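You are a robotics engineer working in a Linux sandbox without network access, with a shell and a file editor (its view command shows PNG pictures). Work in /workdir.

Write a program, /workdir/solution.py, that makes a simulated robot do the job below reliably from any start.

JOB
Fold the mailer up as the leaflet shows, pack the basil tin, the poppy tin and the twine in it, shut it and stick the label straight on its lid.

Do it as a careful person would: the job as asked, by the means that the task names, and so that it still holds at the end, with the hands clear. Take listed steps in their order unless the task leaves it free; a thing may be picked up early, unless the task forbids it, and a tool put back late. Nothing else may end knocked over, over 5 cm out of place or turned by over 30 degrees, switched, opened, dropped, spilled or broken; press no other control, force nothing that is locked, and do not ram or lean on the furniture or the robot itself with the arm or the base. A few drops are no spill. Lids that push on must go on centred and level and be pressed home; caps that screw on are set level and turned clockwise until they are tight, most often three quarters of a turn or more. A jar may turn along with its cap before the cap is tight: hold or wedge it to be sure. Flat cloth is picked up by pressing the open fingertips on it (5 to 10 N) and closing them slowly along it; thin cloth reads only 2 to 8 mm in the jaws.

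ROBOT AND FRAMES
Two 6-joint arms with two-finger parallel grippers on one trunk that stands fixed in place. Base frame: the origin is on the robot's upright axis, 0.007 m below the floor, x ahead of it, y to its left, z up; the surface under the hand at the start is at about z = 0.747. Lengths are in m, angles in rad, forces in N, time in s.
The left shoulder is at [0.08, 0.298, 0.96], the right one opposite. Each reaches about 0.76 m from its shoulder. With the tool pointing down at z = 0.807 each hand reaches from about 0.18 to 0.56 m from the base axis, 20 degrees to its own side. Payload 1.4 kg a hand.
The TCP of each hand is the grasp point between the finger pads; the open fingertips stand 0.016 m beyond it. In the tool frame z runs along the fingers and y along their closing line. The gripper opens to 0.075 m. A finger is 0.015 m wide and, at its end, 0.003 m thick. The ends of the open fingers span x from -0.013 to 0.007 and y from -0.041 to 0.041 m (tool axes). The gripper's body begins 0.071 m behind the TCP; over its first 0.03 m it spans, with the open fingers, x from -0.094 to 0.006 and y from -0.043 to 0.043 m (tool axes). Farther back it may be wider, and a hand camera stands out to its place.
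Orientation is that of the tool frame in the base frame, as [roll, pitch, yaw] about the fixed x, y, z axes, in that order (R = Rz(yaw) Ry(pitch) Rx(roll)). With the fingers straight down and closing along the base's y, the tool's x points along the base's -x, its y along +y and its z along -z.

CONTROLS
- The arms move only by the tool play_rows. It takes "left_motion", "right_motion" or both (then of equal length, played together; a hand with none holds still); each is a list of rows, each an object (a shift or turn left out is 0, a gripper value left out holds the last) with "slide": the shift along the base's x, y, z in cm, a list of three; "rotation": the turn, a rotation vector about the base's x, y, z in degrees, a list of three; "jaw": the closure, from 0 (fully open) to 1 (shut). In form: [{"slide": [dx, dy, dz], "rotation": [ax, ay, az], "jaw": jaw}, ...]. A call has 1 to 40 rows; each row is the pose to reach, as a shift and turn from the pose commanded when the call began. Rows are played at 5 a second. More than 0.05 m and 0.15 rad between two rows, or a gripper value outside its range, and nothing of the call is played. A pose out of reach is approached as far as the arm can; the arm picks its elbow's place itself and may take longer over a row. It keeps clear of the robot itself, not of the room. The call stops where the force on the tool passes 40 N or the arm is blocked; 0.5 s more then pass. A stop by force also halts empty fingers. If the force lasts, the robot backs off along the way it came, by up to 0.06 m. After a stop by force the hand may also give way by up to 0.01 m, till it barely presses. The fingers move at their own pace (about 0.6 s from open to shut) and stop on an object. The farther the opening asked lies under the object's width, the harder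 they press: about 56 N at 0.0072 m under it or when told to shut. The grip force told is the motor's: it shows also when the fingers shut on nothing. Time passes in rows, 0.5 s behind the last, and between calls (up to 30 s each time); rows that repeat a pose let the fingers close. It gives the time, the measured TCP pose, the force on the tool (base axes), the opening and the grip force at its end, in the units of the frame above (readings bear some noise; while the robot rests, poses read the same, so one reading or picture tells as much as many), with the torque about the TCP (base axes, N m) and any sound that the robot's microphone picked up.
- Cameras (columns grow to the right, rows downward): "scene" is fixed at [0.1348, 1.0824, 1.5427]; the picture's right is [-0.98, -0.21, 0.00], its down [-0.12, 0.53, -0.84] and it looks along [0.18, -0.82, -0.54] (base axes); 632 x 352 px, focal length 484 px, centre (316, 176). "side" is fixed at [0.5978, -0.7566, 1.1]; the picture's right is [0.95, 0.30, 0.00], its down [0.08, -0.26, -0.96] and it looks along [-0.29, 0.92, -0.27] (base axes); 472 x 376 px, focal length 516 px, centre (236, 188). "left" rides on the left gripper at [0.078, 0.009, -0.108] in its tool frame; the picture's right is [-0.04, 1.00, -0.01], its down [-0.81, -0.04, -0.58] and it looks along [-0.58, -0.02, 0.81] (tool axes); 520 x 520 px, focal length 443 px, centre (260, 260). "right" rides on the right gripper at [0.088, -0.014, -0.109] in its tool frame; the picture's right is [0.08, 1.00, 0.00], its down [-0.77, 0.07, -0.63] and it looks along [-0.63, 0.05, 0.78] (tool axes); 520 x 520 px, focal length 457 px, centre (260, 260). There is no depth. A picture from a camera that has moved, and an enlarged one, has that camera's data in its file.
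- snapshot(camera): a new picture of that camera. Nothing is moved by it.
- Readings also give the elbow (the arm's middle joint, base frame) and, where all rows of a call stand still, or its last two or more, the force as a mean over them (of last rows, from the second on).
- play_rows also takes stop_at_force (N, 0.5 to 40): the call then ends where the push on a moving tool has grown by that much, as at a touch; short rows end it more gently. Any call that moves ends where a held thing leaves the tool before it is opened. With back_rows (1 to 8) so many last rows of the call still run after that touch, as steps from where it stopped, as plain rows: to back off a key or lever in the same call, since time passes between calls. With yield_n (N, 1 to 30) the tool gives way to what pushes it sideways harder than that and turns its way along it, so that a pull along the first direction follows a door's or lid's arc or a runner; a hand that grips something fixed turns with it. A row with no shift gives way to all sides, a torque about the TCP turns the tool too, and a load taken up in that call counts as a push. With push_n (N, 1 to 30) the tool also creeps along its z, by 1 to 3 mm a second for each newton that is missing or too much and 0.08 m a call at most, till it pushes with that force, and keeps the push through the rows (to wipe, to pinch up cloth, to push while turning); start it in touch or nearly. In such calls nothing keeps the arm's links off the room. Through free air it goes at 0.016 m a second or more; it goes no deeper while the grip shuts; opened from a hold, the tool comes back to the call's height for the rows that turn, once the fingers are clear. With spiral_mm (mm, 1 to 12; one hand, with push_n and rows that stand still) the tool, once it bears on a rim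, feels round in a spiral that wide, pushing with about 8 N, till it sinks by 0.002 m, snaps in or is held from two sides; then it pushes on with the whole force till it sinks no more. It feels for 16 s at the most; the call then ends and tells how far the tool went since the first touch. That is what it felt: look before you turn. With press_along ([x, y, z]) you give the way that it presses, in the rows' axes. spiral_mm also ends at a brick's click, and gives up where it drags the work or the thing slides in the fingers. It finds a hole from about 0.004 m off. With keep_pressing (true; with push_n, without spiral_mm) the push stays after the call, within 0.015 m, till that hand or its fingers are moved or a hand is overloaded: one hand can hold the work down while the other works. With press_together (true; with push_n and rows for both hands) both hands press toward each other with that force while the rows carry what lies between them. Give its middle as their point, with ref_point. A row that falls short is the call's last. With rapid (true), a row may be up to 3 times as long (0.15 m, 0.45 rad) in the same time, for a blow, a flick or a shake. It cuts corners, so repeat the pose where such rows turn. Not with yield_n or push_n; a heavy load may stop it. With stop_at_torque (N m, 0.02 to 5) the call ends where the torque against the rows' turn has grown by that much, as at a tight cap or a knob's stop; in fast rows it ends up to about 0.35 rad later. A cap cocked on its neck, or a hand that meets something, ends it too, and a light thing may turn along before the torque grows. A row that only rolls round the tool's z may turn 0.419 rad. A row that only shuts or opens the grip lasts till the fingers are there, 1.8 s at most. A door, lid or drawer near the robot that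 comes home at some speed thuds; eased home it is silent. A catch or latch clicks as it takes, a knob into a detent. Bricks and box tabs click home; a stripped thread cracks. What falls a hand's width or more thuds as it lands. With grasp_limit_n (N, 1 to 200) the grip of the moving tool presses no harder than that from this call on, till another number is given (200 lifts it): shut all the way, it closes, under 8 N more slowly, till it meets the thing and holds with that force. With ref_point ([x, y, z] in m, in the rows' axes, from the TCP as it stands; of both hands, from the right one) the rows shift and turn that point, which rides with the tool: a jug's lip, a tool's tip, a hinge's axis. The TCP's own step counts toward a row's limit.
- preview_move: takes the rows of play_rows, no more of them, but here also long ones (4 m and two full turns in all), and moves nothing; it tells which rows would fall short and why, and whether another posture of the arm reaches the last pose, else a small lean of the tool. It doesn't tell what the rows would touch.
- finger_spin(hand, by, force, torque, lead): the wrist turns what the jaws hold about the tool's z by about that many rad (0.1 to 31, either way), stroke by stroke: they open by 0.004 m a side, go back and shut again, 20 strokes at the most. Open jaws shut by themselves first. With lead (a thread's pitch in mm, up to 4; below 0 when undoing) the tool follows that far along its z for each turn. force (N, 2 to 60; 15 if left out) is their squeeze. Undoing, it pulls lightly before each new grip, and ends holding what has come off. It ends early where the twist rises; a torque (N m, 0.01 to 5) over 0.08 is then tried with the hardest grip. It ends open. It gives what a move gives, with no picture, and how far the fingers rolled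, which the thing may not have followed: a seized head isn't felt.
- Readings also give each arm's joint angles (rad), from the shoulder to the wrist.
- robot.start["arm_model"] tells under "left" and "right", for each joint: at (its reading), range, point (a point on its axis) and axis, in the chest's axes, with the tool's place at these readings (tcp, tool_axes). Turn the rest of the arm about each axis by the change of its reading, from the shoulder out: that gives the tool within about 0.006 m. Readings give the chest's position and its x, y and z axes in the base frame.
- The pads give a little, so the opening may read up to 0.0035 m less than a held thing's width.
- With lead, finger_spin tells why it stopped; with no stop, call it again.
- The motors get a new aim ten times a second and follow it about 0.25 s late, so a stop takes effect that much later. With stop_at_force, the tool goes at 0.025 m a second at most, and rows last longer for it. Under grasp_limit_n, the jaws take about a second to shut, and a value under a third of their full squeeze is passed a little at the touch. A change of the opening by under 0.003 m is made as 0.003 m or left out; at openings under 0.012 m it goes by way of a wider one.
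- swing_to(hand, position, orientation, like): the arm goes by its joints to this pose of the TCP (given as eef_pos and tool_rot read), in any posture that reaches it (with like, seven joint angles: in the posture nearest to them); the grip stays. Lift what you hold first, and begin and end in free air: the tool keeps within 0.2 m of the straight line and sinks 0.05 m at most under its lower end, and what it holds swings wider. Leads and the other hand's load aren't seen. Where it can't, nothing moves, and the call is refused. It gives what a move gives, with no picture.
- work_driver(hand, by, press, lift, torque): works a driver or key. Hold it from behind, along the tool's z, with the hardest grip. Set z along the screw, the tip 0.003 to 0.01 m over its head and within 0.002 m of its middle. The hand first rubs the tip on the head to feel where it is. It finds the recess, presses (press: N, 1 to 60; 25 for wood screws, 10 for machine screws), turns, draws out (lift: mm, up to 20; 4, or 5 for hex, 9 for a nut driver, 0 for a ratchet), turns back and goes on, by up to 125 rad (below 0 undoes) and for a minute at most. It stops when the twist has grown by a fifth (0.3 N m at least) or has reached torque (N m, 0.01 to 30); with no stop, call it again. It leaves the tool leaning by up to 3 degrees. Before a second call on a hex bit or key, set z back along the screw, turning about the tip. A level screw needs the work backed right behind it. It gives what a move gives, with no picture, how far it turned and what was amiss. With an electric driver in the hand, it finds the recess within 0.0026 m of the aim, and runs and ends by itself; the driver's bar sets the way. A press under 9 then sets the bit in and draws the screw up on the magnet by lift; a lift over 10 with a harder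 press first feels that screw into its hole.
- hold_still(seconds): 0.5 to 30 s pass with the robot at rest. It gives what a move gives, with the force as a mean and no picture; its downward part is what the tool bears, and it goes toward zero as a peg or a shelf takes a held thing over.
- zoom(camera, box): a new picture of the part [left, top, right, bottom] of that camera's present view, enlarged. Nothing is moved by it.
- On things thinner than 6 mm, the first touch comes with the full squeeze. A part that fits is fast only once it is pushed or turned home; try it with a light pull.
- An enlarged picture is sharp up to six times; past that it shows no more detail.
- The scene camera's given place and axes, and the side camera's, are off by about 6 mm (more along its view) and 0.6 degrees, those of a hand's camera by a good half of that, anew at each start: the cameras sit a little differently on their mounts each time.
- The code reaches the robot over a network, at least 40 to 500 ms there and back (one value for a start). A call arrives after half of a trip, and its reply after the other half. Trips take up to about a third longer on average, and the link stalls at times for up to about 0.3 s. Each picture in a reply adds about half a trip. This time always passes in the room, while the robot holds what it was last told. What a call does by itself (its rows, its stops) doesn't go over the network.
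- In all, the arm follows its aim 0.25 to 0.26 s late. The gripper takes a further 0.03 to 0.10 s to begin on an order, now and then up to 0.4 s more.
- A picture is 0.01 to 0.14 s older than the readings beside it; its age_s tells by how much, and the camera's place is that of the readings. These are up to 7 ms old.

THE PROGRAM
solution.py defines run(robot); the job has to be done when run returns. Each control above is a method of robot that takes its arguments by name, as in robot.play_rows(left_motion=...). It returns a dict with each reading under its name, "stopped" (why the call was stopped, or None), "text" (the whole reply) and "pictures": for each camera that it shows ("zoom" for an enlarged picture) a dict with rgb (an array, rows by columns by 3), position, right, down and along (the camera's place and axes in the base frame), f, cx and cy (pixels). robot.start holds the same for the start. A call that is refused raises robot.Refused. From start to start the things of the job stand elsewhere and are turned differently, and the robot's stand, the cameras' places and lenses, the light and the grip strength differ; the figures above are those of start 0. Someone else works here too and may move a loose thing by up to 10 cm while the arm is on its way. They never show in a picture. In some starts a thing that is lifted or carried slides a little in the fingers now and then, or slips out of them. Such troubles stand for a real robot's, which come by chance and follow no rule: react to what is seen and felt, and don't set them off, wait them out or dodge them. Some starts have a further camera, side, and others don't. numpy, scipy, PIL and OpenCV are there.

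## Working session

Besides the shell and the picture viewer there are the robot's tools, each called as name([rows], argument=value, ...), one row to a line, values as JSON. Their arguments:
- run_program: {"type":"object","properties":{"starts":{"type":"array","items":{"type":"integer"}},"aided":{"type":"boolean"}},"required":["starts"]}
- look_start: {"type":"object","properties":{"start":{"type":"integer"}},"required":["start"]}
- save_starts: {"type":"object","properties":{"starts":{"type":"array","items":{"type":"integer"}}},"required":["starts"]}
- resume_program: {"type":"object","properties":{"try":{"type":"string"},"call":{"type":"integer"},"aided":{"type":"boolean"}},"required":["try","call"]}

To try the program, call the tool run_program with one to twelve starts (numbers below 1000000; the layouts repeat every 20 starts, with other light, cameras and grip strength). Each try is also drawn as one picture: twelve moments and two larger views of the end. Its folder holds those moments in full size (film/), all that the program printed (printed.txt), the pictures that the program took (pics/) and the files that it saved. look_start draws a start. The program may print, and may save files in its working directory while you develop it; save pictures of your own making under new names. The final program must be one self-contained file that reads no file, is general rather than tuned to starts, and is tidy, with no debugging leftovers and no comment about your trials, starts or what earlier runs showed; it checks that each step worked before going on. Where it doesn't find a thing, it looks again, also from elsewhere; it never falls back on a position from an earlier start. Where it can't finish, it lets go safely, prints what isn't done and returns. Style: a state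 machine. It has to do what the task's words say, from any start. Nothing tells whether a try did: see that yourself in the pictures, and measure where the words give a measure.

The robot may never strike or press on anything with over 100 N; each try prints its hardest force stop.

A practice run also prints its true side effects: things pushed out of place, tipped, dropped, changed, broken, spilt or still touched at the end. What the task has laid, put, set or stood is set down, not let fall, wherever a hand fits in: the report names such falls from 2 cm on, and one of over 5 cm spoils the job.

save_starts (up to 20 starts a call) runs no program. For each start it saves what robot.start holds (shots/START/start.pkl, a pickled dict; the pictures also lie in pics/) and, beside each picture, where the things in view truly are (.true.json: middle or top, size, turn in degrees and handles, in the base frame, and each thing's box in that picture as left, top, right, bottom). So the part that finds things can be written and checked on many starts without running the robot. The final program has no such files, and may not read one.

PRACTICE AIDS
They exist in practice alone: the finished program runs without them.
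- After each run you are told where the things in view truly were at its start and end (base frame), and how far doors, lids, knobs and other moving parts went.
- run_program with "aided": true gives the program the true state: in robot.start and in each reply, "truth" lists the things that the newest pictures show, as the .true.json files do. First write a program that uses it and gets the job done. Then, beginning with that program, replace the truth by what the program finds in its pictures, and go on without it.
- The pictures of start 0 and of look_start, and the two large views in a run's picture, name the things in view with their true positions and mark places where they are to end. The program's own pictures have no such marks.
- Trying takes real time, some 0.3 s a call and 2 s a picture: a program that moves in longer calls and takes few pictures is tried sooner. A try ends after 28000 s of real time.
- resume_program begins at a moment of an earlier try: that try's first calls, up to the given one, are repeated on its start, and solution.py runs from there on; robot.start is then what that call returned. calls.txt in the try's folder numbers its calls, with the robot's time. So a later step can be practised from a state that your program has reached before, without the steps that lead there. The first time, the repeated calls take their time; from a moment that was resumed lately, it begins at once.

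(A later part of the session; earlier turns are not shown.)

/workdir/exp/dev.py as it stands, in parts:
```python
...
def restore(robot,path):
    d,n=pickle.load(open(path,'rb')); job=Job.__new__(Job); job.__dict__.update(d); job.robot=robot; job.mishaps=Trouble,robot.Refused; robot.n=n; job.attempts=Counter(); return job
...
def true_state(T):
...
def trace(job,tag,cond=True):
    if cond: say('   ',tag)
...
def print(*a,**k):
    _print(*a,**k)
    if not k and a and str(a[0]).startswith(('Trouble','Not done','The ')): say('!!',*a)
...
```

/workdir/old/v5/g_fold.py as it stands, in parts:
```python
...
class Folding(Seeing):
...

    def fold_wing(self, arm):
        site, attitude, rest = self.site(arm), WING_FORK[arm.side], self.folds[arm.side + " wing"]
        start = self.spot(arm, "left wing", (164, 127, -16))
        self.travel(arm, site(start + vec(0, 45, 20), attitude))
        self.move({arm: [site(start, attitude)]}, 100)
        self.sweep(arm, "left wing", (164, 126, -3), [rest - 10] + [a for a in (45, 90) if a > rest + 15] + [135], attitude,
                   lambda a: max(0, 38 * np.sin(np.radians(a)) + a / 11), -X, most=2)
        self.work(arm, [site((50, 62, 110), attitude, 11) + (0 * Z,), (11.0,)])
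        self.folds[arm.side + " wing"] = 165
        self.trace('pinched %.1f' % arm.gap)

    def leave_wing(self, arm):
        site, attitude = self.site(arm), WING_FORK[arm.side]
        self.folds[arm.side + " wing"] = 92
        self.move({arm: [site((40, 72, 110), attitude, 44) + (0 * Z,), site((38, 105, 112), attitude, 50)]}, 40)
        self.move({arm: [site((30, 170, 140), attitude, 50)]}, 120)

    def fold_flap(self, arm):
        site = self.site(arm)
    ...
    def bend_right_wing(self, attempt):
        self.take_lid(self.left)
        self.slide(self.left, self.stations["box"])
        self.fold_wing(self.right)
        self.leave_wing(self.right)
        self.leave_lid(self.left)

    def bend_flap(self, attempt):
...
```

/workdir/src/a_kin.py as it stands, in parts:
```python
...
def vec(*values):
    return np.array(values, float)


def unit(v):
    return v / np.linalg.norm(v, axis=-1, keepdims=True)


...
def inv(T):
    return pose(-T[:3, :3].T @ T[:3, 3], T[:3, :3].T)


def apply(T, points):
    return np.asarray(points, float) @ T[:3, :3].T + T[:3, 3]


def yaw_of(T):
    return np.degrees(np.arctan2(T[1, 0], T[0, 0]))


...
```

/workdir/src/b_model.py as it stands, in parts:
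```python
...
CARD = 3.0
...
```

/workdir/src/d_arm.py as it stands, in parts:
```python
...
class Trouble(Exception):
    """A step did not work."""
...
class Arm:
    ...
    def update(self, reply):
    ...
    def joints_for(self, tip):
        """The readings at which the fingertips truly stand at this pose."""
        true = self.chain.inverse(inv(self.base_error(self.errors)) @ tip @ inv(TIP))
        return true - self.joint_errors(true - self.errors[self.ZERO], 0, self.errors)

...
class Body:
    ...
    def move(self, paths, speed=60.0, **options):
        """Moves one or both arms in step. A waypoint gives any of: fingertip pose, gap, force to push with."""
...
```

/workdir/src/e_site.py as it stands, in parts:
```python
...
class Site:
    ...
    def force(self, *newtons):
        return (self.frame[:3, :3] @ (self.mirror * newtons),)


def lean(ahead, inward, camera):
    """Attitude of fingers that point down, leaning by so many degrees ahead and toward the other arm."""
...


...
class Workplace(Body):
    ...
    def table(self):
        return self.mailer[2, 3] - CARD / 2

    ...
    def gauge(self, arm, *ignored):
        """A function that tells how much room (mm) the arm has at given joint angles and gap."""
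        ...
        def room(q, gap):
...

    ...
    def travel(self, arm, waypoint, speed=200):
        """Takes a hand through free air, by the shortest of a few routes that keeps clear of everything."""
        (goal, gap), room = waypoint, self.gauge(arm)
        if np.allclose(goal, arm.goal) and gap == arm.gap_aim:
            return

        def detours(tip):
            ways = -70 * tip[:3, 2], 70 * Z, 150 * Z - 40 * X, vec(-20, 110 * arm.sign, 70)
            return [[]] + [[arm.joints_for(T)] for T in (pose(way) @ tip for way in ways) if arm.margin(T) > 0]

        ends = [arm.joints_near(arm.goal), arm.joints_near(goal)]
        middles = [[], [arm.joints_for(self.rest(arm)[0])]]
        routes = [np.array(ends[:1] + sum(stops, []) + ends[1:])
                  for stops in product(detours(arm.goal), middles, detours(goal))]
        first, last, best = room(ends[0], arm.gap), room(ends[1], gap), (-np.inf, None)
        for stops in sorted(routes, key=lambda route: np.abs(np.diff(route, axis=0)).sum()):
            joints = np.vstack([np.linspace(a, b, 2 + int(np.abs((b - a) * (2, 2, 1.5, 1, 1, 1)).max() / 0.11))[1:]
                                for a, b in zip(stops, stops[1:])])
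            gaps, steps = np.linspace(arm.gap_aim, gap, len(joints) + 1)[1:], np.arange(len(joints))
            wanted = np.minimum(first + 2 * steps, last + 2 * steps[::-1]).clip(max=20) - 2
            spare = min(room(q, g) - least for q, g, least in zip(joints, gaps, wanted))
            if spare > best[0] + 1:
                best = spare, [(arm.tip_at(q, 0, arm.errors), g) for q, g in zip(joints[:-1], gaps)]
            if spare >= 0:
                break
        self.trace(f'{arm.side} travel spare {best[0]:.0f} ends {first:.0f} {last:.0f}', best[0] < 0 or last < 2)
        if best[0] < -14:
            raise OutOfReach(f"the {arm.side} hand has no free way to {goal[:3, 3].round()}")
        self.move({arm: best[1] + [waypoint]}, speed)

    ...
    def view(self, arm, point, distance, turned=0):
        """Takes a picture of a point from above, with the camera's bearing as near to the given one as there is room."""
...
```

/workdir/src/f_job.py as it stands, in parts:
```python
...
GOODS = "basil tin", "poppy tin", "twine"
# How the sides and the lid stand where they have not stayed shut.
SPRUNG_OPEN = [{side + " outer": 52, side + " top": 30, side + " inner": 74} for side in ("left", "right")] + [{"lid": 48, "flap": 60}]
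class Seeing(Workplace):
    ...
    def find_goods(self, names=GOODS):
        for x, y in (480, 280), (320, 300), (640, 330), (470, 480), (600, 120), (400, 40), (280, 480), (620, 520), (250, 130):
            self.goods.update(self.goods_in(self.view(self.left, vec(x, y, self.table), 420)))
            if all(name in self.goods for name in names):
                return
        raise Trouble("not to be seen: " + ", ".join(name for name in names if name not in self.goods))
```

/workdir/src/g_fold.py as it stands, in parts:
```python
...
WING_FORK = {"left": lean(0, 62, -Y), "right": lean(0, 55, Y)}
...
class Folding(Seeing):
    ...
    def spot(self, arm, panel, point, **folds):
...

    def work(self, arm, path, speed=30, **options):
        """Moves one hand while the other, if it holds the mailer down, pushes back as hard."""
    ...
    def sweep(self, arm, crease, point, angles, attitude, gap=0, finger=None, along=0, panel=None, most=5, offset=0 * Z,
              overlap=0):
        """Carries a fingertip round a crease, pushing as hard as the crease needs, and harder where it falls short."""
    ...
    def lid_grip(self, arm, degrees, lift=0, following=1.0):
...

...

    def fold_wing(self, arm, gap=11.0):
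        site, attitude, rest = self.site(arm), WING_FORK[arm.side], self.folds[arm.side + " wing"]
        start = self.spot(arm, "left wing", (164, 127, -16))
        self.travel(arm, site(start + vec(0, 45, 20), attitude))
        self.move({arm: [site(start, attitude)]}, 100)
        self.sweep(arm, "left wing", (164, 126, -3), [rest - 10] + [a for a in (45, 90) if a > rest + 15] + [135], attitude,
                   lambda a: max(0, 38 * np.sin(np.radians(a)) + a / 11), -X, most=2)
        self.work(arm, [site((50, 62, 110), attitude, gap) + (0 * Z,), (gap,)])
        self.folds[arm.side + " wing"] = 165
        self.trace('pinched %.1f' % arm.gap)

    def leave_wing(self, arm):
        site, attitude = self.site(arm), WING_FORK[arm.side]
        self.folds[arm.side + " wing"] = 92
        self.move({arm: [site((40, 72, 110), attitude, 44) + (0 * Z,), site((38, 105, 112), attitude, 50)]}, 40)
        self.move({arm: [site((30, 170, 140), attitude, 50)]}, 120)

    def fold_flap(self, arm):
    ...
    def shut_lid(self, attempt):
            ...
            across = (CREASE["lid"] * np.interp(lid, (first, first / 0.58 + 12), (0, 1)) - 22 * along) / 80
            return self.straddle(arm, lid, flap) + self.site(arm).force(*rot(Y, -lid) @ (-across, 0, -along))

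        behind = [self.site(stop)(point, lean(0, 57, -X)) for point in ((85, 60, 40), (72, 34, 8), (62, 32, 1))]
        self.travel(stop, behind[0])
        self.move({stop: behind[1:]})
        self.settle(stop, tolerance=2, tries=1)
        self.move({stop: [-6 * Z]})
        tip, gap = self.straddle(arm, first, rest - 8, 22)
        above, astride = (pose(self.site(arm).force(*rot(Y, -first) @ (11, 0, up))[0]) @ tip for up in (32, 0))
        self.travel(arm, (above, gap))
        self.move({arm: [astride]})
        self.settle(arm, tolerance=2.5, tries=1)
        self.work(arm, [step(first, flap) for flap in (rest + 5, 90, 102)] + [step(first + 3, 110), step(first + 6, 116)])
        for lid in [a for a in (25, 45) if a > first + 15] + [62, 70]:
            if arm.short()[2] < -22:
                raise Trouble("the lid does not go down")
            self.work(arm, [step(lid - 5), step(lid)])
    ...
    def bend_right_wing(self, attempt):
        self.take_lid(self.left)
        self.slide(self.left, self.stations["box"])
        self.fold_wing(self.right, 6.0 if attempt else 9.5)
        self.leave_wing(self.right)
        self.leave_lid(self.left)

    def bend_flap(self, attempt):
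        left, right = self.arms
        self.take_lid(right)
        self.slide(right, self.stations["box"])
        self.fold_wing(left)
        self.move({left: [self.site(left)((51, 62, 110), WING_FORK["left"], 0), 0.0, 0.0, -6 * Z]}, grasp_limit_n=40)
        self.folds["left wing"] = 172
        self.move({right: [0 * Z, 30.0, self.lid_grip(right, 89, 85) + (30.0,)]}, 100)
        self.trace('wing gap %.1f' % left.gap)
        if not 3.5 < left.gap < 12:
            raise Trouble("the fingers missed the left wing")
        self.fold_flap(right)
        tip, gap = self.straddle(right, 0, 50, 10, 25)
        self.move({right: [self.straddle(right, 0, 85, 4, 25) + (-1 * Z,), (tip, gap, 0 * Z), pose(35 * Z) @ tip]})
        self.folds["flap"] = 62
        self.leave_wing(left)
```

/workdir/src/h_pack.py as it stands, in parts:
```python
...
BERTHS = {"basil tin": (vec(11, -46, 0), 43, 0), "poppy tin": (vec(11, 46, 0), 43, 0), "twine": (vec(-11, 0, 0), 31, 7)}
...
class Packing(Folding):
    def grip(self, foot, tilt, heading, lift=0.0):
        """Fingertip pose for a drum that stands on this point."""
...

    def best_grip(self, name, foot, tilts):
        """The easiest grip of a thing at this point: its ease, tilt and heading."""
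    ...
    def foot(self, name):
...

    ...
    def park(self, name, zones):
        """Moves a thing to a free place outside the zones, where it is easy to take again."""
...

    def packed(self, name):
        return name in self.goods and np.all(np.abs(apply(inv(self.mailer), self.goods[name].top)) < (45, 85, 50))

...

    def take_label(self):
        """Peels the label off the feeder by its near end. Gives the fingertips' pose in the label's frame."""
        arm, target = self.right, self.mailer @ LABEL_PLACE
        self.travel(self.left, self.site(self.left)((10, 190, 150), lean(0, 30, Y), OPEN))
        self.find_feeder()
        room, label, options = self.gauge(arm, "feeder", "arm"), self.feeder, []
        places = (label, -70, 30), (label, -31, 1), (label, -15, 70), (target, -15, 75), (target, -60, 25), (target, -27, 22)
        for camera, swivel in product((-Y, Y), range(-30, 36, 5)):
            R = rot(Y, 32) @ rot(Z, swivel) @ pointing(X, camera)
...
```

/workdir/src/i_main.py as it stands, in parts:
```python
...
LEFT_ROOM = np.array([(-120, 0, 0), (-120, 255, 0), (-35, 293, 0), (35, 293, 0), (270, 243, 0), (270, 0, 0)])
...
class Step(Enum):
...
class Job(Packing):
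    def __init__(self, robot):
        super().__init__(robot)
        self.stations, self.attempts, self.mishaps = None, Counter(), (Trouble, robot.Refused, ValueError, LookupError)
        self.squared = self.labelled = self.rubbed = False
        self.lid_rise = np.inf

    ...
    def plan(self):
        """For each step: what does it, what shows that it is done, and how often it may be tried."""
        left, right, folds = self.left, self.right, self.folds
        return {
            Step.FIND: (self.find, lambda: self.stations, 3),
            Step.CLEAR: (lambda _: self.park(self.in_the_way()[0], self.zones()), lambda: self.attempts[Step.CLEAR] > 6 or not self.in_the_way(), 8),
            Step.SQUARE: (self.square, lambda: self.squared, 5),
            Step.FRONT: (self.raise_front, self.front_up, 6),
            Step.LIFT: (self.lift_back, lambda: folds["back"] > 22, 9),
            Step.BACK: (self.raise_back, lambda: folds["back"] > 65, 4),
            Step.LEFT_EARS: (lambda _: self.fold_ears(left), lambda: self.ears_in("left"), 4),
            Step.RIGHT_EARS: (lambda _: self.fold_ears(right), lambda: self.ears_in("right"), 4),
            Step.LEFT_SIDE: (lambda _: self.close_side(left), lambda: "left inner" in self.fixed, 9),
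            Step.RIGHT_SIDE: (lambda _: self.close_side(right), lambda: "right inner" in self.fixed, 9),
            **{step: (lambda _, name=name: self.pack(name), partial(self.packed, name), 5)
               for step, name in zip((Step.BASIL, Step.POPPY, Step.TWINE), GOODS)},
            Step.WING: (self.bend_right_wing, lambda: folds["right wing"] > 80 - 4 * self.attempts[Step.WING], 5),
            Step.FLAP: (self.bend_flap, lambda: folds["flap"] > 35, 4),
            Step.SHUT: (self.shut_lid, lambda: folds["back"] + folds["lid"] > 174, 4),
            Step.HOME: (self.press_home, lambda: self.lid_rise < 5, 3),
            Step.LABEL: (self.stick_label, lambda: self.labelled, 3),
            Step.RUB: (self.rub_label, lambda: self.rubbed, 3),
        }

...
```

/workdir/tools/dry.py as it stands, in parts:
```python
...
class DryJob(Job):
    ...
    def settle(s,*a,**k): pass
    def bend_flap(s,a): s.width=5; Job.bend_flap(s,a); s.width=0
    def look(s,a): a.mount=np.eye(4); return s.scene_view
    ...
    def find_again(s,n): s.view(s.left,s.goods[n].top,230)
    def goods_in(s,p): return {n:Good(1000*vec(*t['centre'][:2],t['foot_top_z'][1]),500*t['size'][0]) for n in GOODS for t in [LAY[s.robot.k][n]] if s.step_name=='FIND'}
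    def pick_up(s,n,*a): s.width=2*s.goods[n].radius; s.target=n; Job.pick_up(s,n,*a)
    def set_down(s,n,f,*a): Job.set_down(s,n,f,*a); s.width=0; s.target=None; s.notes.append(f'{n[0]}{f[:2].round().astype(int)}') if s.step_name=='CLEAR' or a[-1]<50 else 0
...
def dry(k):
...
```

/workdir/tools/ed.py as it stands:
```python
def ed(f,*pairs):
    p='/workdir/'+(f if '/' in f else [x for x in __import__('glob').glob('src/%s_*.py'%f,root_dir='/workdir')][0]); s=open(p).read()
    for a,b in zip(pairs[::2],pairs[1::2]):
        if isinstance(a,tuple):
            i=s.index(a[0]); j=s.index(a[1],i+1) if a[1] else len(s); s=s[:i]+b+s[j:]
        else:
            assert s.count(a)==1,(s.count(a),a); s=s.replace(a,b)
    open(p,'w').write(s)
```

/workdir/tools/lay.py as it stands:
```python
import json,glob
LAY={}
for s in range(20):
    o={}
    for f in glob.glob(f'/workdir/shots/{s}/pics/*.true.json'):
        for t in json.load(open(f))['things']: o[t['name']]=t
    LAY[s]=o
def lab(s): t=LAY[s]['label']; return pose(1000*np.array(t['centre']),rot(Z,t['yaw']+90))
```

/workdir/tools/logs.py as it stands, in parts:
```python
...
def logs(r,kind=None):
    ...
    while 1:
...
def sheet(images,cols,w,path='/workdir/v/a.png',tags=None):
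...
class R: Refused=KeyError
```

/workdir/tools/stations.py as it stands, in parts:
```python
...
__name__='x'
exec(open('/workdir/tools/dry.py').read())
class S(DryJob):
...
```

```bash
cd /workdir; sed -n '648,662p' runs/081_start121/calls.txt | tr '\n' ';'; ls runs/081_start121/film runs/081_start137/film | tr '\n' ' '; cat > /tmp/s.py <<'E'
exec(open('/workdir/tools/logs.py').read())
ims=[];tags=[]
for r,ns in(('081_start121',(648,667)),('081_start137',(719,)),('081_start123',(713,))):
    for e in logs(r,'measure'):
        if e['n'] in ns:
            ims+=[p.rgb for p in e['pictures']]; tags+=[f"{r} {e['n']}"]*2
            M,f=true_state(e['truth']); print(r,e['n'],{k:(round(e['fit'][1][k]),round(f.get(k,-99))) for k in('back','lid','flap','left wing','right wing')},e['fit'][0][:3,3],yaw_of(e['fit'][0]))
sheet(ims,4,360,tags=tags)
E
python3 /tmp/s.py
```

```text
648 1396.0 s snapshot;649 1402.8 s play_rows;650 1404.6 s play_rows;651 1405.7 s play_rows;652 1407.0 s play_rows;653 1412.2 s play_rows;654 1413.5 s play_rows;655 1414.6 s play_rows;656 1417.5 s play_rows;657 1419.3 s play_rows;658 1420.8 s play_rows;659 1422.3 s play_rows;660 1423.8 s play_rows;661 1428.9 s play_rows;662 1433.8 s play_rows;runs/081_start121/film: 00_0s.png 01_45s.png 02_101s.png 03_167s.png 04_263s.png 05_416s.png 06_581s.png 07_762s.png 08_938s.png 09_1161s.png 10_1429s.png 11_1664s.png  runs/081_start137/film: 00_0s.png 01_37s.png 02_99s.png 03_162s.png 04_261s.png 05_411s.png 06_640s.png 07_789s.png 08_979s.png 09_1207s.png 10_1577s.png 11_1792s.png 081_start121 648 {'back': (89, -99), 'lid': (2, -99), 'flap': (55, 54), 'left wing': (108, 104), 'right wing': (90, 90)} [389.4   6.6 741.2] -0.15907093775353046
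081_start121 667 {'back': (90, -99), 'lid': (-1, -99), 'flap': (55, 50), 'left wing': (110, 103), 'right wing': (87, 90)} [390.6  -0.7 741.2] 5.561117154390052
081_start137 719 {'back': (89, -99), 'lid': (3, -99), 'flap': (54, 53), 'left wing': (106, 104), 'right wing': (89, 90)} [394.9 -22.  754.6] 1.1499134359676684
081_start123 713 {'back': (86, -99), 'lid': (4, -99), 'flap': (0, 0), 'left wing': (18, 16), 'right wing': (112, 26)} [384.6  -2.7 730.4] -3.6582781729985596
```

View /workdir/v/a.png

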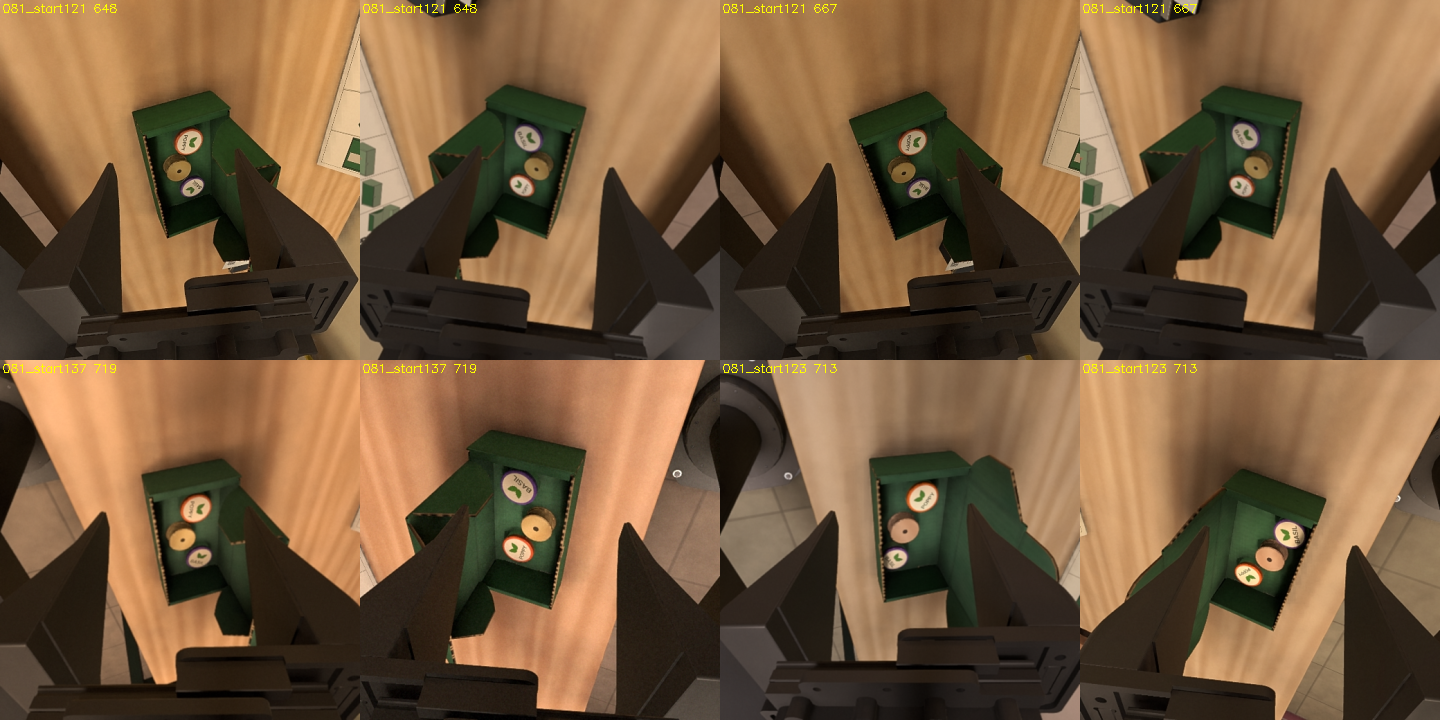

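```bash
cd /workdir; sed -n 1,76p src/cd_things.py; grep -B3 -A12 "thud" runs/075_start119/trace.txt | cut -c1-120 | head -30
```

```text
# ------------------------------------------- the goods and the label in view

LABEL_OUTLINE = [(-42.5, -30), (42.5, -30), (42.5, 30), (-42.5, 30)]
FEEDER_OUTLINE = [(-14, -56), (96, -56), (96, 56), (-14, 56)]


class TopView:
    """A picture redrawn as a level over the table looks from straight above."""

    def __init__(self, picture, arms, height, cell):
        corners = picture.on_level(list(product(*zip((0, 0), picture.size))), height)[:, :2]
        low, high = corners.min(0).clip((120, -680), (720, 620)), corners.max(0).clip((220, -580), (820, 720))
        self.points = np.dstack(np.meshgrid(*map(np.arange, low, high, (cell, cell)), height, indexing="ij"))
        pixels = picture.project(self.points)
        self.free = picture.holds(pixels) & (sample(arm_mask(picture, arms), pixels) == 0)
        self.shades = np.log(sample(picture.smooth(0.7), pixels) + 8)


def offsets(reach, cell=1.0):
    """The places of a square kernel's cells about its middle."""
    return np.dstack(np.meshgrid(*[np.arange(-reach, reach + 0.1, cell)] * 2, 0.0, indexing="ij"))


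def weigh(image, kernel):
    return cv2.filter2D(image.astype(np.float32), -1, kernel.astype(np.float32), borderType=cv2.BORDER_CONSTANT)


def peaks(scores, least):
    """The cells that score best in their neighbourhoods, the best first."""
    cells = np.argwhere((scores > least) & (scores == cv2.dilate(scores, np.ones((25, 25), np.uint8))))
    return sorted(map(tuple, cells), key=lambda cell: -scores[cell])[:30]


def circles(image, cell, radii):
    """An image's values along circles about a cell."""
    angles = np.radians(np.arange(0, 360, 7.5))
    return sample(image.astype(np.float32), cell[::-1] + np.multiply.outer(radii, np.c_[np.cos(angles), np.sin(angles)]))


def find_tins(view):
    """Middles of the tins' tops: pale discs with green leaves, in a purple rim for basil and an orange one for poppy."""
    slope = np.dstack(np.gradient(cv2.GaussianBlur(view.shades[..., 1], (0, 0), 0.8)))
    slope *= view.free[..., None] / (np.linalg.norm(slope, axis=2, keepdims=True) + 0.02)
    around, radii, scores, found = offsets(27), np.arange(17, 24.1, 0.7), [], {}
    for radius in radii:
        ring = np.exp(-(np.linalg.norm(around, axis=2) - radius) ** 2)
        scores.append(sum(weigh(slope[..., k], -ring * around[..., k] / radius / ring.sum()) for k in (0, 1)))
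    for cell in peaks(np.max(scores, 0), 0.42):
        radius = radii[np.argmax([score[cell] for score in scores])]
        inside, seen = circles(view.shades, cell, np.arange(3, 16)), circles(view.free, cell, [radius])[0] > 0.5
        pale, *edges = np.median(circles(view.shades, cell, radius + vec(-2.5, 0.6, 1.3))[:, seen], axis=1)
        leaves, edge = np.mean((inside - pale) @ (-1, 1, 0) > 0.22), max(edges, key=lambda shade: shade[0] - shade[1])
        if 0.06 < leaves < 0.45 and (edge - pale) @ (1, -1, 0) > 0.05:
            name = "basil tin" if (edge - pale) @ (-1, 0, 1) > -0.15 else "poppy tin"
            found.setdefault(name, (view.points[cell].copy(), radius + 2.7))
        DBG.append(('tin', np.max(scores, 0)[cell], radius, leaves, (edge - pale) @ (1, -1, 0), (edge - pale) @ (-1, 0, 1), view.points[cell].copy()))
    return found


def find_twine(view):
    """Middle of the twine's top: a plain brownish disc with a small dark hole."""
    distances = np.linalg.norm(offsets(13), axis=2)
    window, shade = (distances < 13) / np.sum(distances < 13), view.shades[..., 0] - 4.5
    hole = np.clip((distances - 3.6) / 1.2, -1, 1)
    hole -= np.sum(window * hole)
    spread = np.sqrt(np.abs(weigh(shade ** 2, window) - weigh(shade, window) ** 2) + 0.04 ** 2)
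    scores = weigh(shade, window * hole / np.sqrt(np.sum(window * hole ** 2))) / spread
    for cell in peaks(scores * (weigh(view.free, window) > 0.9), 0.6):
        red, green, blue = np.median(circles(view.shades, cell, [8, 11, 14]), axis=(0, 1))
        DBG.append(('tw', scores[cell], red - green, red - blue, view.points[cell].copy()))
        if scores[cell] > 0.76 and red > green and red > blue + 0.2:
            return {"twine": (view.points[cell].copy(), 20.0)}
    return {}


def find_label(view):
  goods [531] b[416 369]err[0 2] p[519 341]err[-3  4] t[486 428]err[0 3]
  goods [534] b[408 369]err[-8  2]
    basil tin tilt 43 heading 0 gap 42.5 of 45.0 short [-12.  -4.  -5.]
  [544] ['heard: thud', 'stopped in row 40 (left hand): the held thing left the tool; the commanded pose is now the meas
!! Trouble in packing the basil tin: a move ended early: stopped in row 40 (left hand): the held thing left the tool; th
  [547] ['heard: thud, thud']
  fit [554] 0.92 moved -0 0 -0.0  | err 0.6 0.7 -0.2 
BASIL #1 call 554 t 1132
  goods [558] p[519 339]err[-3  2] t[486 428]err[0 3]
  goods [561] p[520 340]err[-2  3]
  goods [564] p[522 339]err[0 2] t[486 427]err[0 2]
  goods [567] p[520 340]err[-2  3] t[487 428]err[1 3]
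  goods [570]
  goods [573]
  goods [576] p[520 342]err[-2  5]
  goods [579] t[486 428]err[0 3]
  goods [582]
!! Trouble in packing the basil tin: not to be seen: basil tin
```

```bash
cd /workdir; cat > /tmp/s.py <<'E'
exec(open('/workdir/tools/logs.py').read())
ims=[];tags=[]
for r,lo,hi in(('075_start119',554,583),('081_start123',489,525)):
    for e in logs(r,'goods'):
        T=[t for t in e['truth'] if t['name']=='basil tin']
        if lo<=e['n']<hi and T:
            p=e['pictures'][0]; ims+=[p.rgb]; tags+=[f"{r} {e['n']}"]; print(r,e['n'],T[0]['centre'],T[0].get('tilt'),T[0]['size'],T[0]['box'] if 'box' in T[0] else '')
sheet(ims[:8],4,330,tags=tags)
E
python3 /tmp/s.py
```

```text
075_start119 558 [0.078, 1.082, 0.026] 86 [0.047, 0.047, 0.017] 
075_start119 561 [0.078, 1.082, 0.026] 86 [0.047, 0.047, 0.017] 
075_start119 564 [0.078, 1.082, 0.026] 86 [0.047, 0.047, 0.017] 
075_start119 567 [0.078, 1.082, 0.026] 86 [0.047, 0.047, 0.017] 
075_start119 570 [0.078, 1.082, 0.026] 86 [0.047, 0.047, 0.017] 
075_start119 573 [0.078, 1.082, 0.026] 86 [0.047, 0.047, 0.017] 
075_start119 576 [0.078, 1.082, 0.026] 86 [0.047, 0.047, 0.017] 
075_start119 579 [0.078, 1.082, 0.026] 86 [0.047, 0.047, 0.017] 
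075_start119 582 [0.078, 1.082, 0.026] 86 [0.047, 0.047, 0.017] 
081_start123 493 [0.363, -0.073, 0.747] 0 [0.044, 0.044, 0.019] 
081_start123 496 [0.363, -0.073, 0.747] 0 [0.044, 0.044, 0.019] 
081_start123 499 [0.363, -0.073, 0.747] 0 [0.044, 0.044, 0.019] 
081_start123 502 [0.363, -0.073, 0.747] 0 [0.044, 0.044, 0.019] 
081_start123 505 [0.363, -0.073, 0.747] 0 [0.044, 0.044, 0.019] 
081_start123 508 [0.363, -0.073, 0.747] 0 [0.044, 0.044, 0.019] 
081_start123 511 [0.363, -0.073, 0.747] 0 [0.044, 0.044, 0.019] 
081_start123 514 [0.363, -0.073, 0.747] 0 [0.044, 0.044, 0.019] 
081_start123 517 [0.363, -0.073, 0.747] 0 [0.044, 0.044, 0.019] 
```

View /workdir/v/a.png

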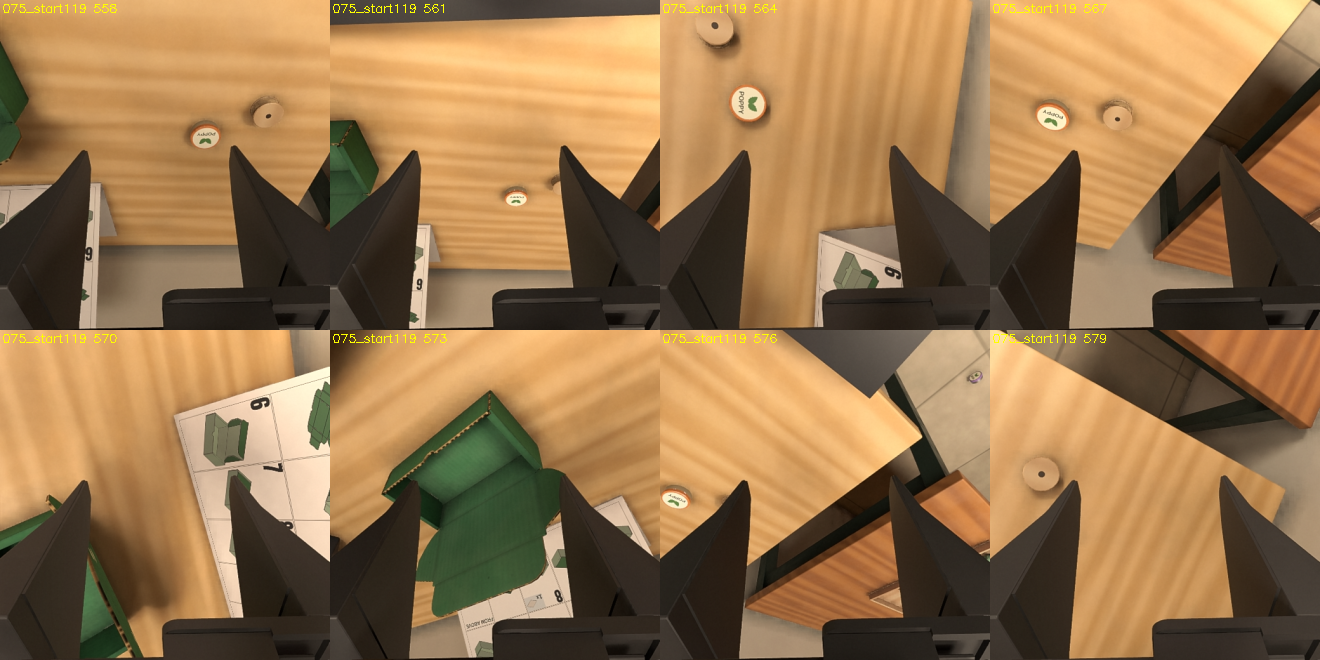

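```bash
cd /workdir; cat > /tmp/e.py <<'E'
exec(open('tools/ed.py').read())
ed('g',('    def fold_wing(','    def leave_wing'),
'''    def fold_wing(self, arm):
        """Folds a wing flat onto the lid and keeps hold of both."""
        site, attitude, rest = self.site(arm), WING_FORK[arm.side], self.folds[arm.side + " wing"]
        start = self.spot(arm, "left wing", (164, 127, -16))
        self.travel(arm, site(start + vec(0, 45, 20), attitude))
        self.move({arm: [site(start, attitude)]}, 100)
        self.sweep(arm, "left wing", (164, 124, -3), [rest - 10] + [a for a in (45, 90) if a > rest + 15] + [135], attitude,
                   lambda a: max(0, 36 * np.sin(np.radians(a)) + a / 11), -X, most=2)
        self.work(arm, [site((50, 62, 110), attitude, 11) + (0 * Z,), (11.0,)])
        self.move({arm: [site((51, 62, 110), attitude, 0), 0.0, 0.0, 0.0]}, grasp_limit_n=40)
        self.trace('wing gap %.1f' % arm.gap)
        if not 4.2 < arm.gap < 12:
            self.folds[arm.side + " wing"] = max(rest, 45)
            self.move({arm: [site((45, 70, 110), attitude, 40), site((40, 170, 125), attitude, 50)]}, 80)
            raise Trouble(f"the fingers missed the {arm.side} wing")
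        self.folds[arm.side + " wing"] = 172

''',
'self.fold_wing(self.right, 6.0 if attempt else 9.5)\n        self.leave_wing(self.right)\n','self.fold_wing(self.right)\n        self.leave_wing(self.right)\n        self.wing_folded = True\n',
('''        self.move({left: [self.site(left)((51, 62''','''        self.fold_flap(right)'''),
'''        self.move({left: [-6 * Z]})
        self.move({right: [0 * Z, 30.0, self.lid_grip(right, 89, 85) + (30.0,)]}, 100)
''',
'''first, rest - 8, 22)
''','''first, rest - 8, 12)
        shift = (11, 17, 6)[attempt % 3]
''','@ (11, 0, up)','@ (shift, 0, up)')
ed('i','''lambda: folds["right wing"] > 80 - 4 * self.attempts[Step.WING], 5)''','''lambda: self.wing_folded and folds["right wing"] > 60, 5)''',
'self.squared = self.labelled','self.squared = self.wing_folded = self.labelled','> 174, 4)','> 174, 6)','partial(self.packed, name), 5)','partial(self.packed, name, self.attempts[step] < 5), 7)')
ed('f',('''        for x, y in (480, 280)''','''            if all(name'''),
'''        """Looks into the mailer if it is folded up, then all over the left of the table."""
        places = [(apply(self.mailer, (-5, y, 20)), 240) for y in (-45, 45) if self.fixed]
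        places += [(vec(x, y, self.table), 420) for x, y in SEARCH_PLACES]
        for place, distance in places:
            self.goods.update(self.goods_in(self.view(self.left, place, distance)))
''','# How the sides and the lid','SEARCH_PLACES = (480, 280), (320, 300), (640, 330), (470, 480), (600, 120), (400, 40), (280, 480), (620, 520), (250, 130)\n# How the sides and the lid')
ed('h',('    def packed(','    def take_label'),
'''    def packed(self, name, in_berth=False):
        """Whether a thing lies in the mailer, or even in its berth, where it leaves room for the flap and the rest."""
        if name not in self.goods:
            return False
        x, y, _ = apply(inv(self.mailer), self.goods[name].top)
        return abs(x) < 45 and abs(y) < 88 and not (in_berth and (x < -23 or abs(y - BERTHS[name][0][1]) > 15))

    def shove(self, name):
        """Slides a thing that lies in the mailer to its berth, with the fingertips on its top."""
        arm, site, berth = self.left, self.site(self.left), BERTHS[name][0]
        x, y, _ = apply(inv(self.mailer), self.goods[name].top)

        def over(x, y, z):
            return site((x, y, z), lean(np.interp(x, (-30, -11, 11, 30), (16, 30, 42, 52)), 0, -X))

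        pull, = site.force(*2.5 * unit(berth - (x, y, 0)))
        self.travel(arm, over(x, y, 75))
        self.move({arm: [over(x, y, 32)]})
        self.settle(arm, tolerance=2)
        self.move({arm: [over(x, y, 24), -4 * Z, over(*berth[:2], 24) + (pull - 4 * Z,), 0 * Z, over(*berth[:2], 75)]}, 30)
        self.goods[name].top = apply(self.mailer, berth + 20 * Z)

    def pack(self, name):
        (berth, tilt, short), yaw = BERTHS[name], yaw_of(self.mailer)
        self.travel(self.right, self.rest(self.right))
        self.find_again(name)
        if not self.packed(name):
            ease, _, heading = self.best_grip(name, self.foot(name), [tilt])
            if ease < 2:
                return self.park(name, [apply(self.mailer, LEFT_ROOM)])
            self.pick_up(name, tilt, heading)
            for y, lift in (185, 42), (155, 78):
                self.travel(self.left, (self.grip(apply(self.mailer, (berth[0] - 25, y, 0)), tilt, yaw, lift), 0.0), 120)
            self.set_down(name, apply(self.mailer, berth + CARD / 2 * Z), tilt, yaw, 76, short)
        elif not self.packed(name, in_berth=True):
            self.shove(name)
        self.goods.update(self.goods_in(self.view(self.left, self.goods[name].top, 230)))

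''')
ed('e',"        self.trace(f'{arm.side} travel","        self.trace(f'carry top {max(T[2, 3] for T, _ in best[1] + [waypoint]) - self.table:.0f} tilt {max(np.degrees(np.arccos(min(1, (T @ inv(arm.goal))[2, 2]))) for T, _ in best[1] + [waypoint]):.0f}', len(arm.carrying) > 4)\n        self.trace(f'{arm.side} travel")
ed('tools/dry.py',"    def bend_flap(s,a): s.width=5; Job.bend_flap(s,a); s.width=0","    def fold_wing(s,a): s.width=5; Job.fold_wing(s,a); s.width=0")
E
python3 /tmp/e.py; V=1 python3 tools/dry.py 3 16 1 2>&1 | grep -i "carry\|trouble\|error\|^[0-9]\|BASIL\|POPPY\|TWINE$\|/" | cut -c1-200 | tr '\n' ';' | sed 's/  */ /g; s/carry top//g'
```

```text
 basil tin tilt 35 heading 0 gap 44.0 of 44.0 short [0. 0. 0.];  43 tilt 0; basil tin down, short [0. 0. 0.]; poppy tin tilt 45 heading 0 gap 44.0 of 44.0 short [0. 0. 0.];  49 tilt 1; poppy tin down, short [0. 0. 0.];  42 tilt 1; left wing 15:2.0/0 28:2.0/0 42:2.0/0; back 25:2.1/0 50:2.1/0 82:2.1/0 35:0.0/0; front 50:5.2/0 75:5.0/0 100:5.0/0 125:5.0/0 140:7.5/0 151:7.5/0 158:7.5/0 160:7.5/0 161:7.5/0 70:0.0/0; back 60:0.9/0 90:1.9/0 115:1.9/0 132:2.0/0 142:2.8/0 143:2.8/0 75:0.0/0; right back ear 60:0.6/0 110:0.6/0 150:0.6/0 151:0.6/0 70:0.0/0; right front ear 60:0.6/0 110:0.6/0 150:0.6/0 151:0.6/0 70:0.0/0; left back ear 60:0.6/0 110:0.6/0 150:0.6/0 151:0.6/0 70:0.0/0; left front ear 60:0.6/0 110:0.6/0 150:0.6/0 151:0.6/0 70:0.0/0; left outer 40:1.2/0 65:1.2/0 92:1.2/0; left top 60:2.6/0; left top 90:2.5/0; left inner 35:2.9/0 70:2.8/0; right outer 40:1.2/0 65:1.2/0 92:1.2/0; right top 60:2.6/0; right top 90:2.5/0; right inner 35:2.9/0 70:2.8/0;BASIL; basil tin tilt 43 heading 15 gap 46.0 of 46.0 short [0. 0. 0.];  51 tilt 0;  87 tilt 0;  156 tilt 0; basil tin down, short [0. 0. 0.];POPPY; poppy tin tilt 43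 heading 0 gap 46.0 of 46.0 short [0. 0. 0.];  51 tilt 2;  87 tilt 0;  89 tilt 0; poppy tin down, short [0. 0. 0.];TWINE;  102 tilt 1;  86 tilt 0;  90 tilt 0; right wing 45:3.0/0 90:3.0/0 135:3.0/0; left wing 45:3.0/0 90:3.0/0 135:3.0/0; flap 18:4.9/0 32:4.9/0 48:4.9/0 65:4.9/0 85:4.9/0 105:4.9/0;3 320,-15,5 391,-15,3 336,-15,6 368,-15,0 368,-15,0 404,-15,0 398,-15,0 385,-15,0 b[490 310] p[385 340] t[560 370] b[396 -61] p[396 31] t[374 -15] CLEAR3 LIFT2; LABEL/stick_label r:twine=-7; basil tin tilt 20 heading 0 gap 45.0 of 45.0 short [0. 0. 0.];  42 tilt 0; basil tin down, short [0. 0. 0.];  43 tilt 0; poppy tin tilt 35 heading 75 gap 45.0 of 45.0 short [0. 0. 0.];  42 tilt 12; poppy tin down, short [0. 0. 0.]; left wing 15:2.0/0 28:2.0/0 42:2.0/0; back 25:2.1/0 50:2.1/0 82:2.1/0 35:0.0/0; front 50:5.2/0 75:5.0/0 100:5.0/0 125:5.0/0 140:7.5/0 151:7.5/0 158:7.5/0 160:7.5/0 161:7.5/0 70:0.0/0; back 60:0.9/0 90:1.9/0 115:1.9/0 132:2.0/0 142:2.8/0 143:2.8/0 75:0.0/0; right back ear 60:0.6/0 110:0.6/0 150:0.6/0 151:0.6/0 70:0.0/0; right front ear 60:0.6/0 110:0.6/0 150:0.6/0 151:0.6/0 70:0.0/0; left back ear 60:0.6/0 110:0.6/0 150:0.6/0 151:0.6/0 70:0.0/0; left front ear 60:0.6/0 110:0.6/0 150:0.6/0 151:0.6/0 70:0.0/0; left outer 40:1.2/0 65:1.2/0 92:1.2/0; left top 60:2.6/0; left top 90:2.5/0; left inner 35:2.9/0 70:2.8/0; right outer 40:1.2/0 65:1.2/0 92:1.2/0; right top 60:2.6/0; right top 90:2.5/0; right inner 35:2.9/0 70:2.8/0;BASIL; basil tin tilt 43 heading 15 gap 47.0 of 47.0 short [0. 0. 0.];  57 tilt 0;  87 tilt 0;  156 tilt 0; basil tin down, short [0. 0. 0.];POPPY; poppy tin tilt 43 heading 0 gap 47.0 of 47.0 short [0. 0. 0.];  51 tilt 3;  87 tilt 0;  88 tilt 1; poppy tin down, short [0. 0. 0.];TWINE;  54 tilt 1;  86 tilt 0;  88 tilt 1; right wing 45:3.0/0 90:3.0/0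 135:3.0/0; left wing 45:3.0/0 90:3.0/0 135:3.0/0; flap 18:4.9/0 32:4.9/0 48:4.9/0 65:4.9/0 85:4.9/0 105:4.9/0;16 320,70,5 390,95,-9 336,75,4 388,185,-9 361,90,-3 388,95,-9 423,185,-15 385,105,0 b[560 490] t[455 520] p[350 520] b[396 59] p[396 151] t[374 105] LEFT_EARSl~15 RIGHT_SIDEl~10 FLAPr~4 SHUTr~9 CLEAR; LIFT/hold ease=3 | LABEL/stick_label r:twine=-5; basil tin tilt 20 heading 0 gap 43.0 of 43.0 short [0. 0. 0.];  41 tilt 0; basil tin down, short [0. 0. 0.]; poppy tin tilt 35 heading 0 gap 43.0 of 43.0 short [0. 0. 0.];  50 tilt 1; poppy tin down, short [0. 0. 0.]; left wing 15:2.0/0 28:2.0/0 42:2.0/0; back 25:2.1/0 50:2.1/0 82:2.1/0 35:0.0/0; front 50:5.2/0 75:5.0/0 100:5.0/0 125:5.0/0 140:7.5/0 151:7.5/0 158:7.5/0 160:7.5/0 161:7.5/0 70:0.0/0; back 60:0.9/0 90:1.9/0 115:1.9/0 132:2.0/0 142:2.8/0 143:2.8/0 75:0.0/0; right back ear 60:0.6/0 110:0.6/0 150:0.6/0 151:0.6/0 70:0.0/0; right front ear 60:0.6/0 110:0.6/0 150:0.6/0 151:0.6/0 70:0.0/0; left back ear 60:0.6/0 110:0.6/0 150:0.6/0 151:0.6/0 70:0.0/0; left front ear 60:0.6/0 110:0.6/0 150:0.6/0 151:0.6/0 70:0.0/0; left outer 40:1.2/0 65:1.2/0 92:1.2/0; left top 60:2.6/0; left top 90:2.5/0; left inner 35:2.9/0 70:2.8/0; right outer 40:1.2/0 65:1.2/0 92:1.2/0; right top 60:2.6/0; right top 90:2.5/0; right inner 35:2.9/0 70:2.8/0;BASIL; basil tin tilt 43 heading -30 gap 45.0 of 45.0 short [0. 0. 0.];  51 tilt 8;  87 tilt 0;  156 tilt 0; basil tin down, short [0. 0. 0.];POPPY; poppy tin tilt 43 heading -15 gap 45.0 of 45.0 short [0. 0. 0.];  51 tilt 7;  87 tilt 0;  89 tilt 0; poppy tin down, short [0. 0. 0.];TWINE;  120 tilt 17;  86 tilt 0;  90 tilt 0; right wing 45:3.0/0 90:3.0/0 135:3.0/0; left wing 45:3.0/0 90:3.0/0 135:3.0/0; flap 18:4.9/0 32:4.9/0 48:4.9/0 65:4.9/0 85:4.9/0 105:4.9/0;1 320,10,5 390,10,-9 336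,25,4 388,110,-9 361,10,-3 388,10,-9 423,105,-15 385,10,0 b[490 430] p[350 430] b[396 -36] p[396 56] t[374 10] RIGHT_SIDEl~7 SHUTr~3 CLEAR2 LIFT2; LABEL/stick_label r:twine=-5;
```

```bash
cd /workdir; cat > /tmp/e.py <<'E'
exec(open('tools/ed.py').read())
ed('h',('            for y, lift in (185, 42)','        elif not self.packed(name, in'),
'''            beside, *across = (self.grip(apply(self.mailer, (berth[0] - 18, y, 0)), tilt, yaw, lift)
                               for y, lift in ((190, 42), (165, 74), (berth[1], 74)))
            self.travel(self.left, (beside, 0.0), 120)
            self.move({self.left: across}, 100)
            self.set_down(name, apply(self.mailer, berth + CARD / 2 * Z), tilt, yaw, 70, short)
''')
ed('e',("        self.trace(f'carry top","        self.trace(f'{arm.side} travel"),'')
E
python3 /tmp/e.py; cat > /tmp/c.py <<'E'
exec(open('/workdir/tools/logs.py').read())
job=restore(R(),'/workdir/runs/081_start123/state_463_BASIL.pkl'); a=job.left; room=job.gauge(a,'arm'); yaw=yaw_of(job.mailer)
for n,(b,t,s) in BERTHS.items():
    print(n,[round(room(a.joints_for(job.grip(apply(job.mailer,(b[0]-18,y,0)),t,yaw,74)),44)) for y in np.linspace(165,b[1],9)],[round(room(a.joints_for(job.grip(apply(job.mailer,b),t,yaw,l)),50)) for l in(70,40,20,0)])
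for x,y in((-30,-70),(-30,0),(-11,40),(30,70)):
    print(x,y,[round(room(a.joints_for(job.site(a)((x,y,z),lean(np.interp(x,(-30,-11,11,30),(16,30,42,52)),0,-X))[0]),0)) for z in(75,40,20)])
E
python3 /tmp/c.py; ./mk "STATE={1271:'/workdir/runs/081_start121/state_592_WING.pkl',1083:'/workdir/runs/081_start123/state_489_BASIL.pkl'}; Job.wing_folded=False; GLANCE='SHUT lid (25|78)'; STOP='LABEL'; TRIES={'SHUT':3}"
```

```text
basil tin [32, 20, 19, 18, 22, 24, 24, 24, 24] [6, 6, 7, 0]
poppy tin [32, 28, 19, 18, 22, 19, 18, 21, 24] [6, 6, 7, 0]
twine [34, 24, 18, 24, 18, 21, 26, 26, 26] [8, 9, 9, 2]
-30 -70 [9, 9, 6]
-30 0 [9, 9, 4]
-11 40 [11, 11, 11]
30 70 [10, 10, 1]
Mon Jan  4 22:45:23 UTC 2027
```

resume_program(try="081_start121", call=592, aided=true)

```text
start 121: the program ran to its end; ended at 1483 s after 100 calls; force stops 0; side effects: none; picture: runs/082_start121/film.png
truly, at the start (base frame, m): mailer middle [0.393, 0.017, 0.745], turned -107.0 degrees; basil tin middle [0.491, 0.324, 0.753], turned 137.0 degrees; mailer inside top [0.397, 0.015, 0.746], turned -107.0 degrees; poppy tin middle [0.601, 0.297, 0.753], turned -107.0 degrees; twine middle [0.254, 0.337, 0.753], turned 67.0 degrees; label middle [0.474, -0.239, 0.818], turned -109.0 degrees; mailer right inner wall middle [0.336, -0.167, 0.745], turned to 0.0 degrees (shut 90.0, open 0.0); label feeder middle [0.512, -0.252, 0.781], turned -109.0 degrees; mailer right wall top middle [0.345, -0.138, 0.745], turned to 0.0 degrees (shut 90.0, open 0.0); mailer right outer wall middle [0.354, -0.109, 0.745], turned to -0.0 degrees (shut 90.0, open 0.0); mailer right back ear middle [0.433, -0.125, 0.745], turned to 0.0 degrees (shut 90.0, open 0.0); mailer right front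 ear middle [0.28, -0.078, 0.745], turned to -0.0 degrees (shut 90.0, open 0.0); mailer right lid wing middle [0.515, -0.138, 0.745], turned to 0.0 degrees (shut 90.0, open 0.0); mailer left front ear middle [0.353, 0.158, 0.745], turned to -0.0 degrees (shut 90.0, open 0.0)
truly, at the end (base frame, m): mailer middle [0.374, -0.005, 0.745], turned -87.0 degrees; basil tin middle [0.388, -0.051, 0.756], turned 124.0 degrees; mailer inside top [0.378, -0.005, 0.746], turned -87.0 degrees; poppy tin middle [0.383, 0.042, 0.756], turned -104.0 degrees; twine middle [0.363, -0.005, 0.756], turned 143.0 degrees; label middle [0.474, -0.239, 0.818], turned -109.0 degrees; mailer left wall top middle [0.369, 0.095, 0.8], turned to 93.5 degrees (shut 90.0, open 0.0); mailer right wall top middle [0.38, -0.105, 0.8], turned to 81.9 degrees (shut 90.0, open 0.0); mailer left front ear middle [0.339, 0.093, 0.771], turned to 89.5 degrees (shut 90.0, open 0.0); mailer right front ear middle [0.349, -0.107, 0.771], turned to 89.5 degrees (shut 90.0, open 0.0); mailer left outer wall middle [0.369, 0.098, 0.772], turned to 89.5 degrees (shut 90.0, open 0.0); mailer left lid wing middle [0.371, 0.082, 0.778], turned to 103.2 degrees (shut 90.0, open 0.0); mailer left inner wall middle [0.369, 0.091, 0.772], turned to 85.8 degrees (shut 90.0, open 0.0); mailer right lid wing middle [0.38, -0.096, 0.777], turned to 92.7 degrees (shut 90.0, open 0.0); mailer right outer wall middle [0.38, -0.108, 0.772], turned to 89.5 degrees (shut 90.0, open 0.0); mailer right inner wall middle [0.379, -0.101, 0.774], turned to 97.2 degrees (shut 90.0, open 0.0)
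truly, parts that move: mailer right inner wall turns from 90 (shut) to 0 (open) degrees: 0 at the start, 0 to 105.2 on the way, 97.2 at the end; mailer right wall top turns from 90 (shut) to 0 (open) degrees: 0 at the start, -0.3 to 98.6 on the way, 81.9 at the end; mailer right outer wall turns from 90 (shut) to 0 (open) degrees: -0 at the start, -0.1 to 90.5 on the way, 89.5 at the end; mailer right back ear turns from 90 (shut) to 0 (open) degrees: 0 at the start, -3.3 to 153.6 on the way, 89.5 at the end; mailer right front ear turns from 90 (shut) to 0 (open) degrees: -0 at the start, -75.4 to 141.6 on the way, 89.5 at the end; mailer right lid wing turns from 90 (shut) to 0 (open) degrees: 0 at the start, 0 to 172 on the way, 92.7 at the end; mailer left front ear turns from 90 (shut) to 0 (open) degrees: -0 at the start, -75.4 to 149.7 on the way, 89.5 at the end; mailer left inner wall turns from 90 (shut) to 0 (open) degrees: 0 at the start, 0 to 109.5 on the way, 85.8 at the end
WING FLAP SHUT HOME LABEL
```

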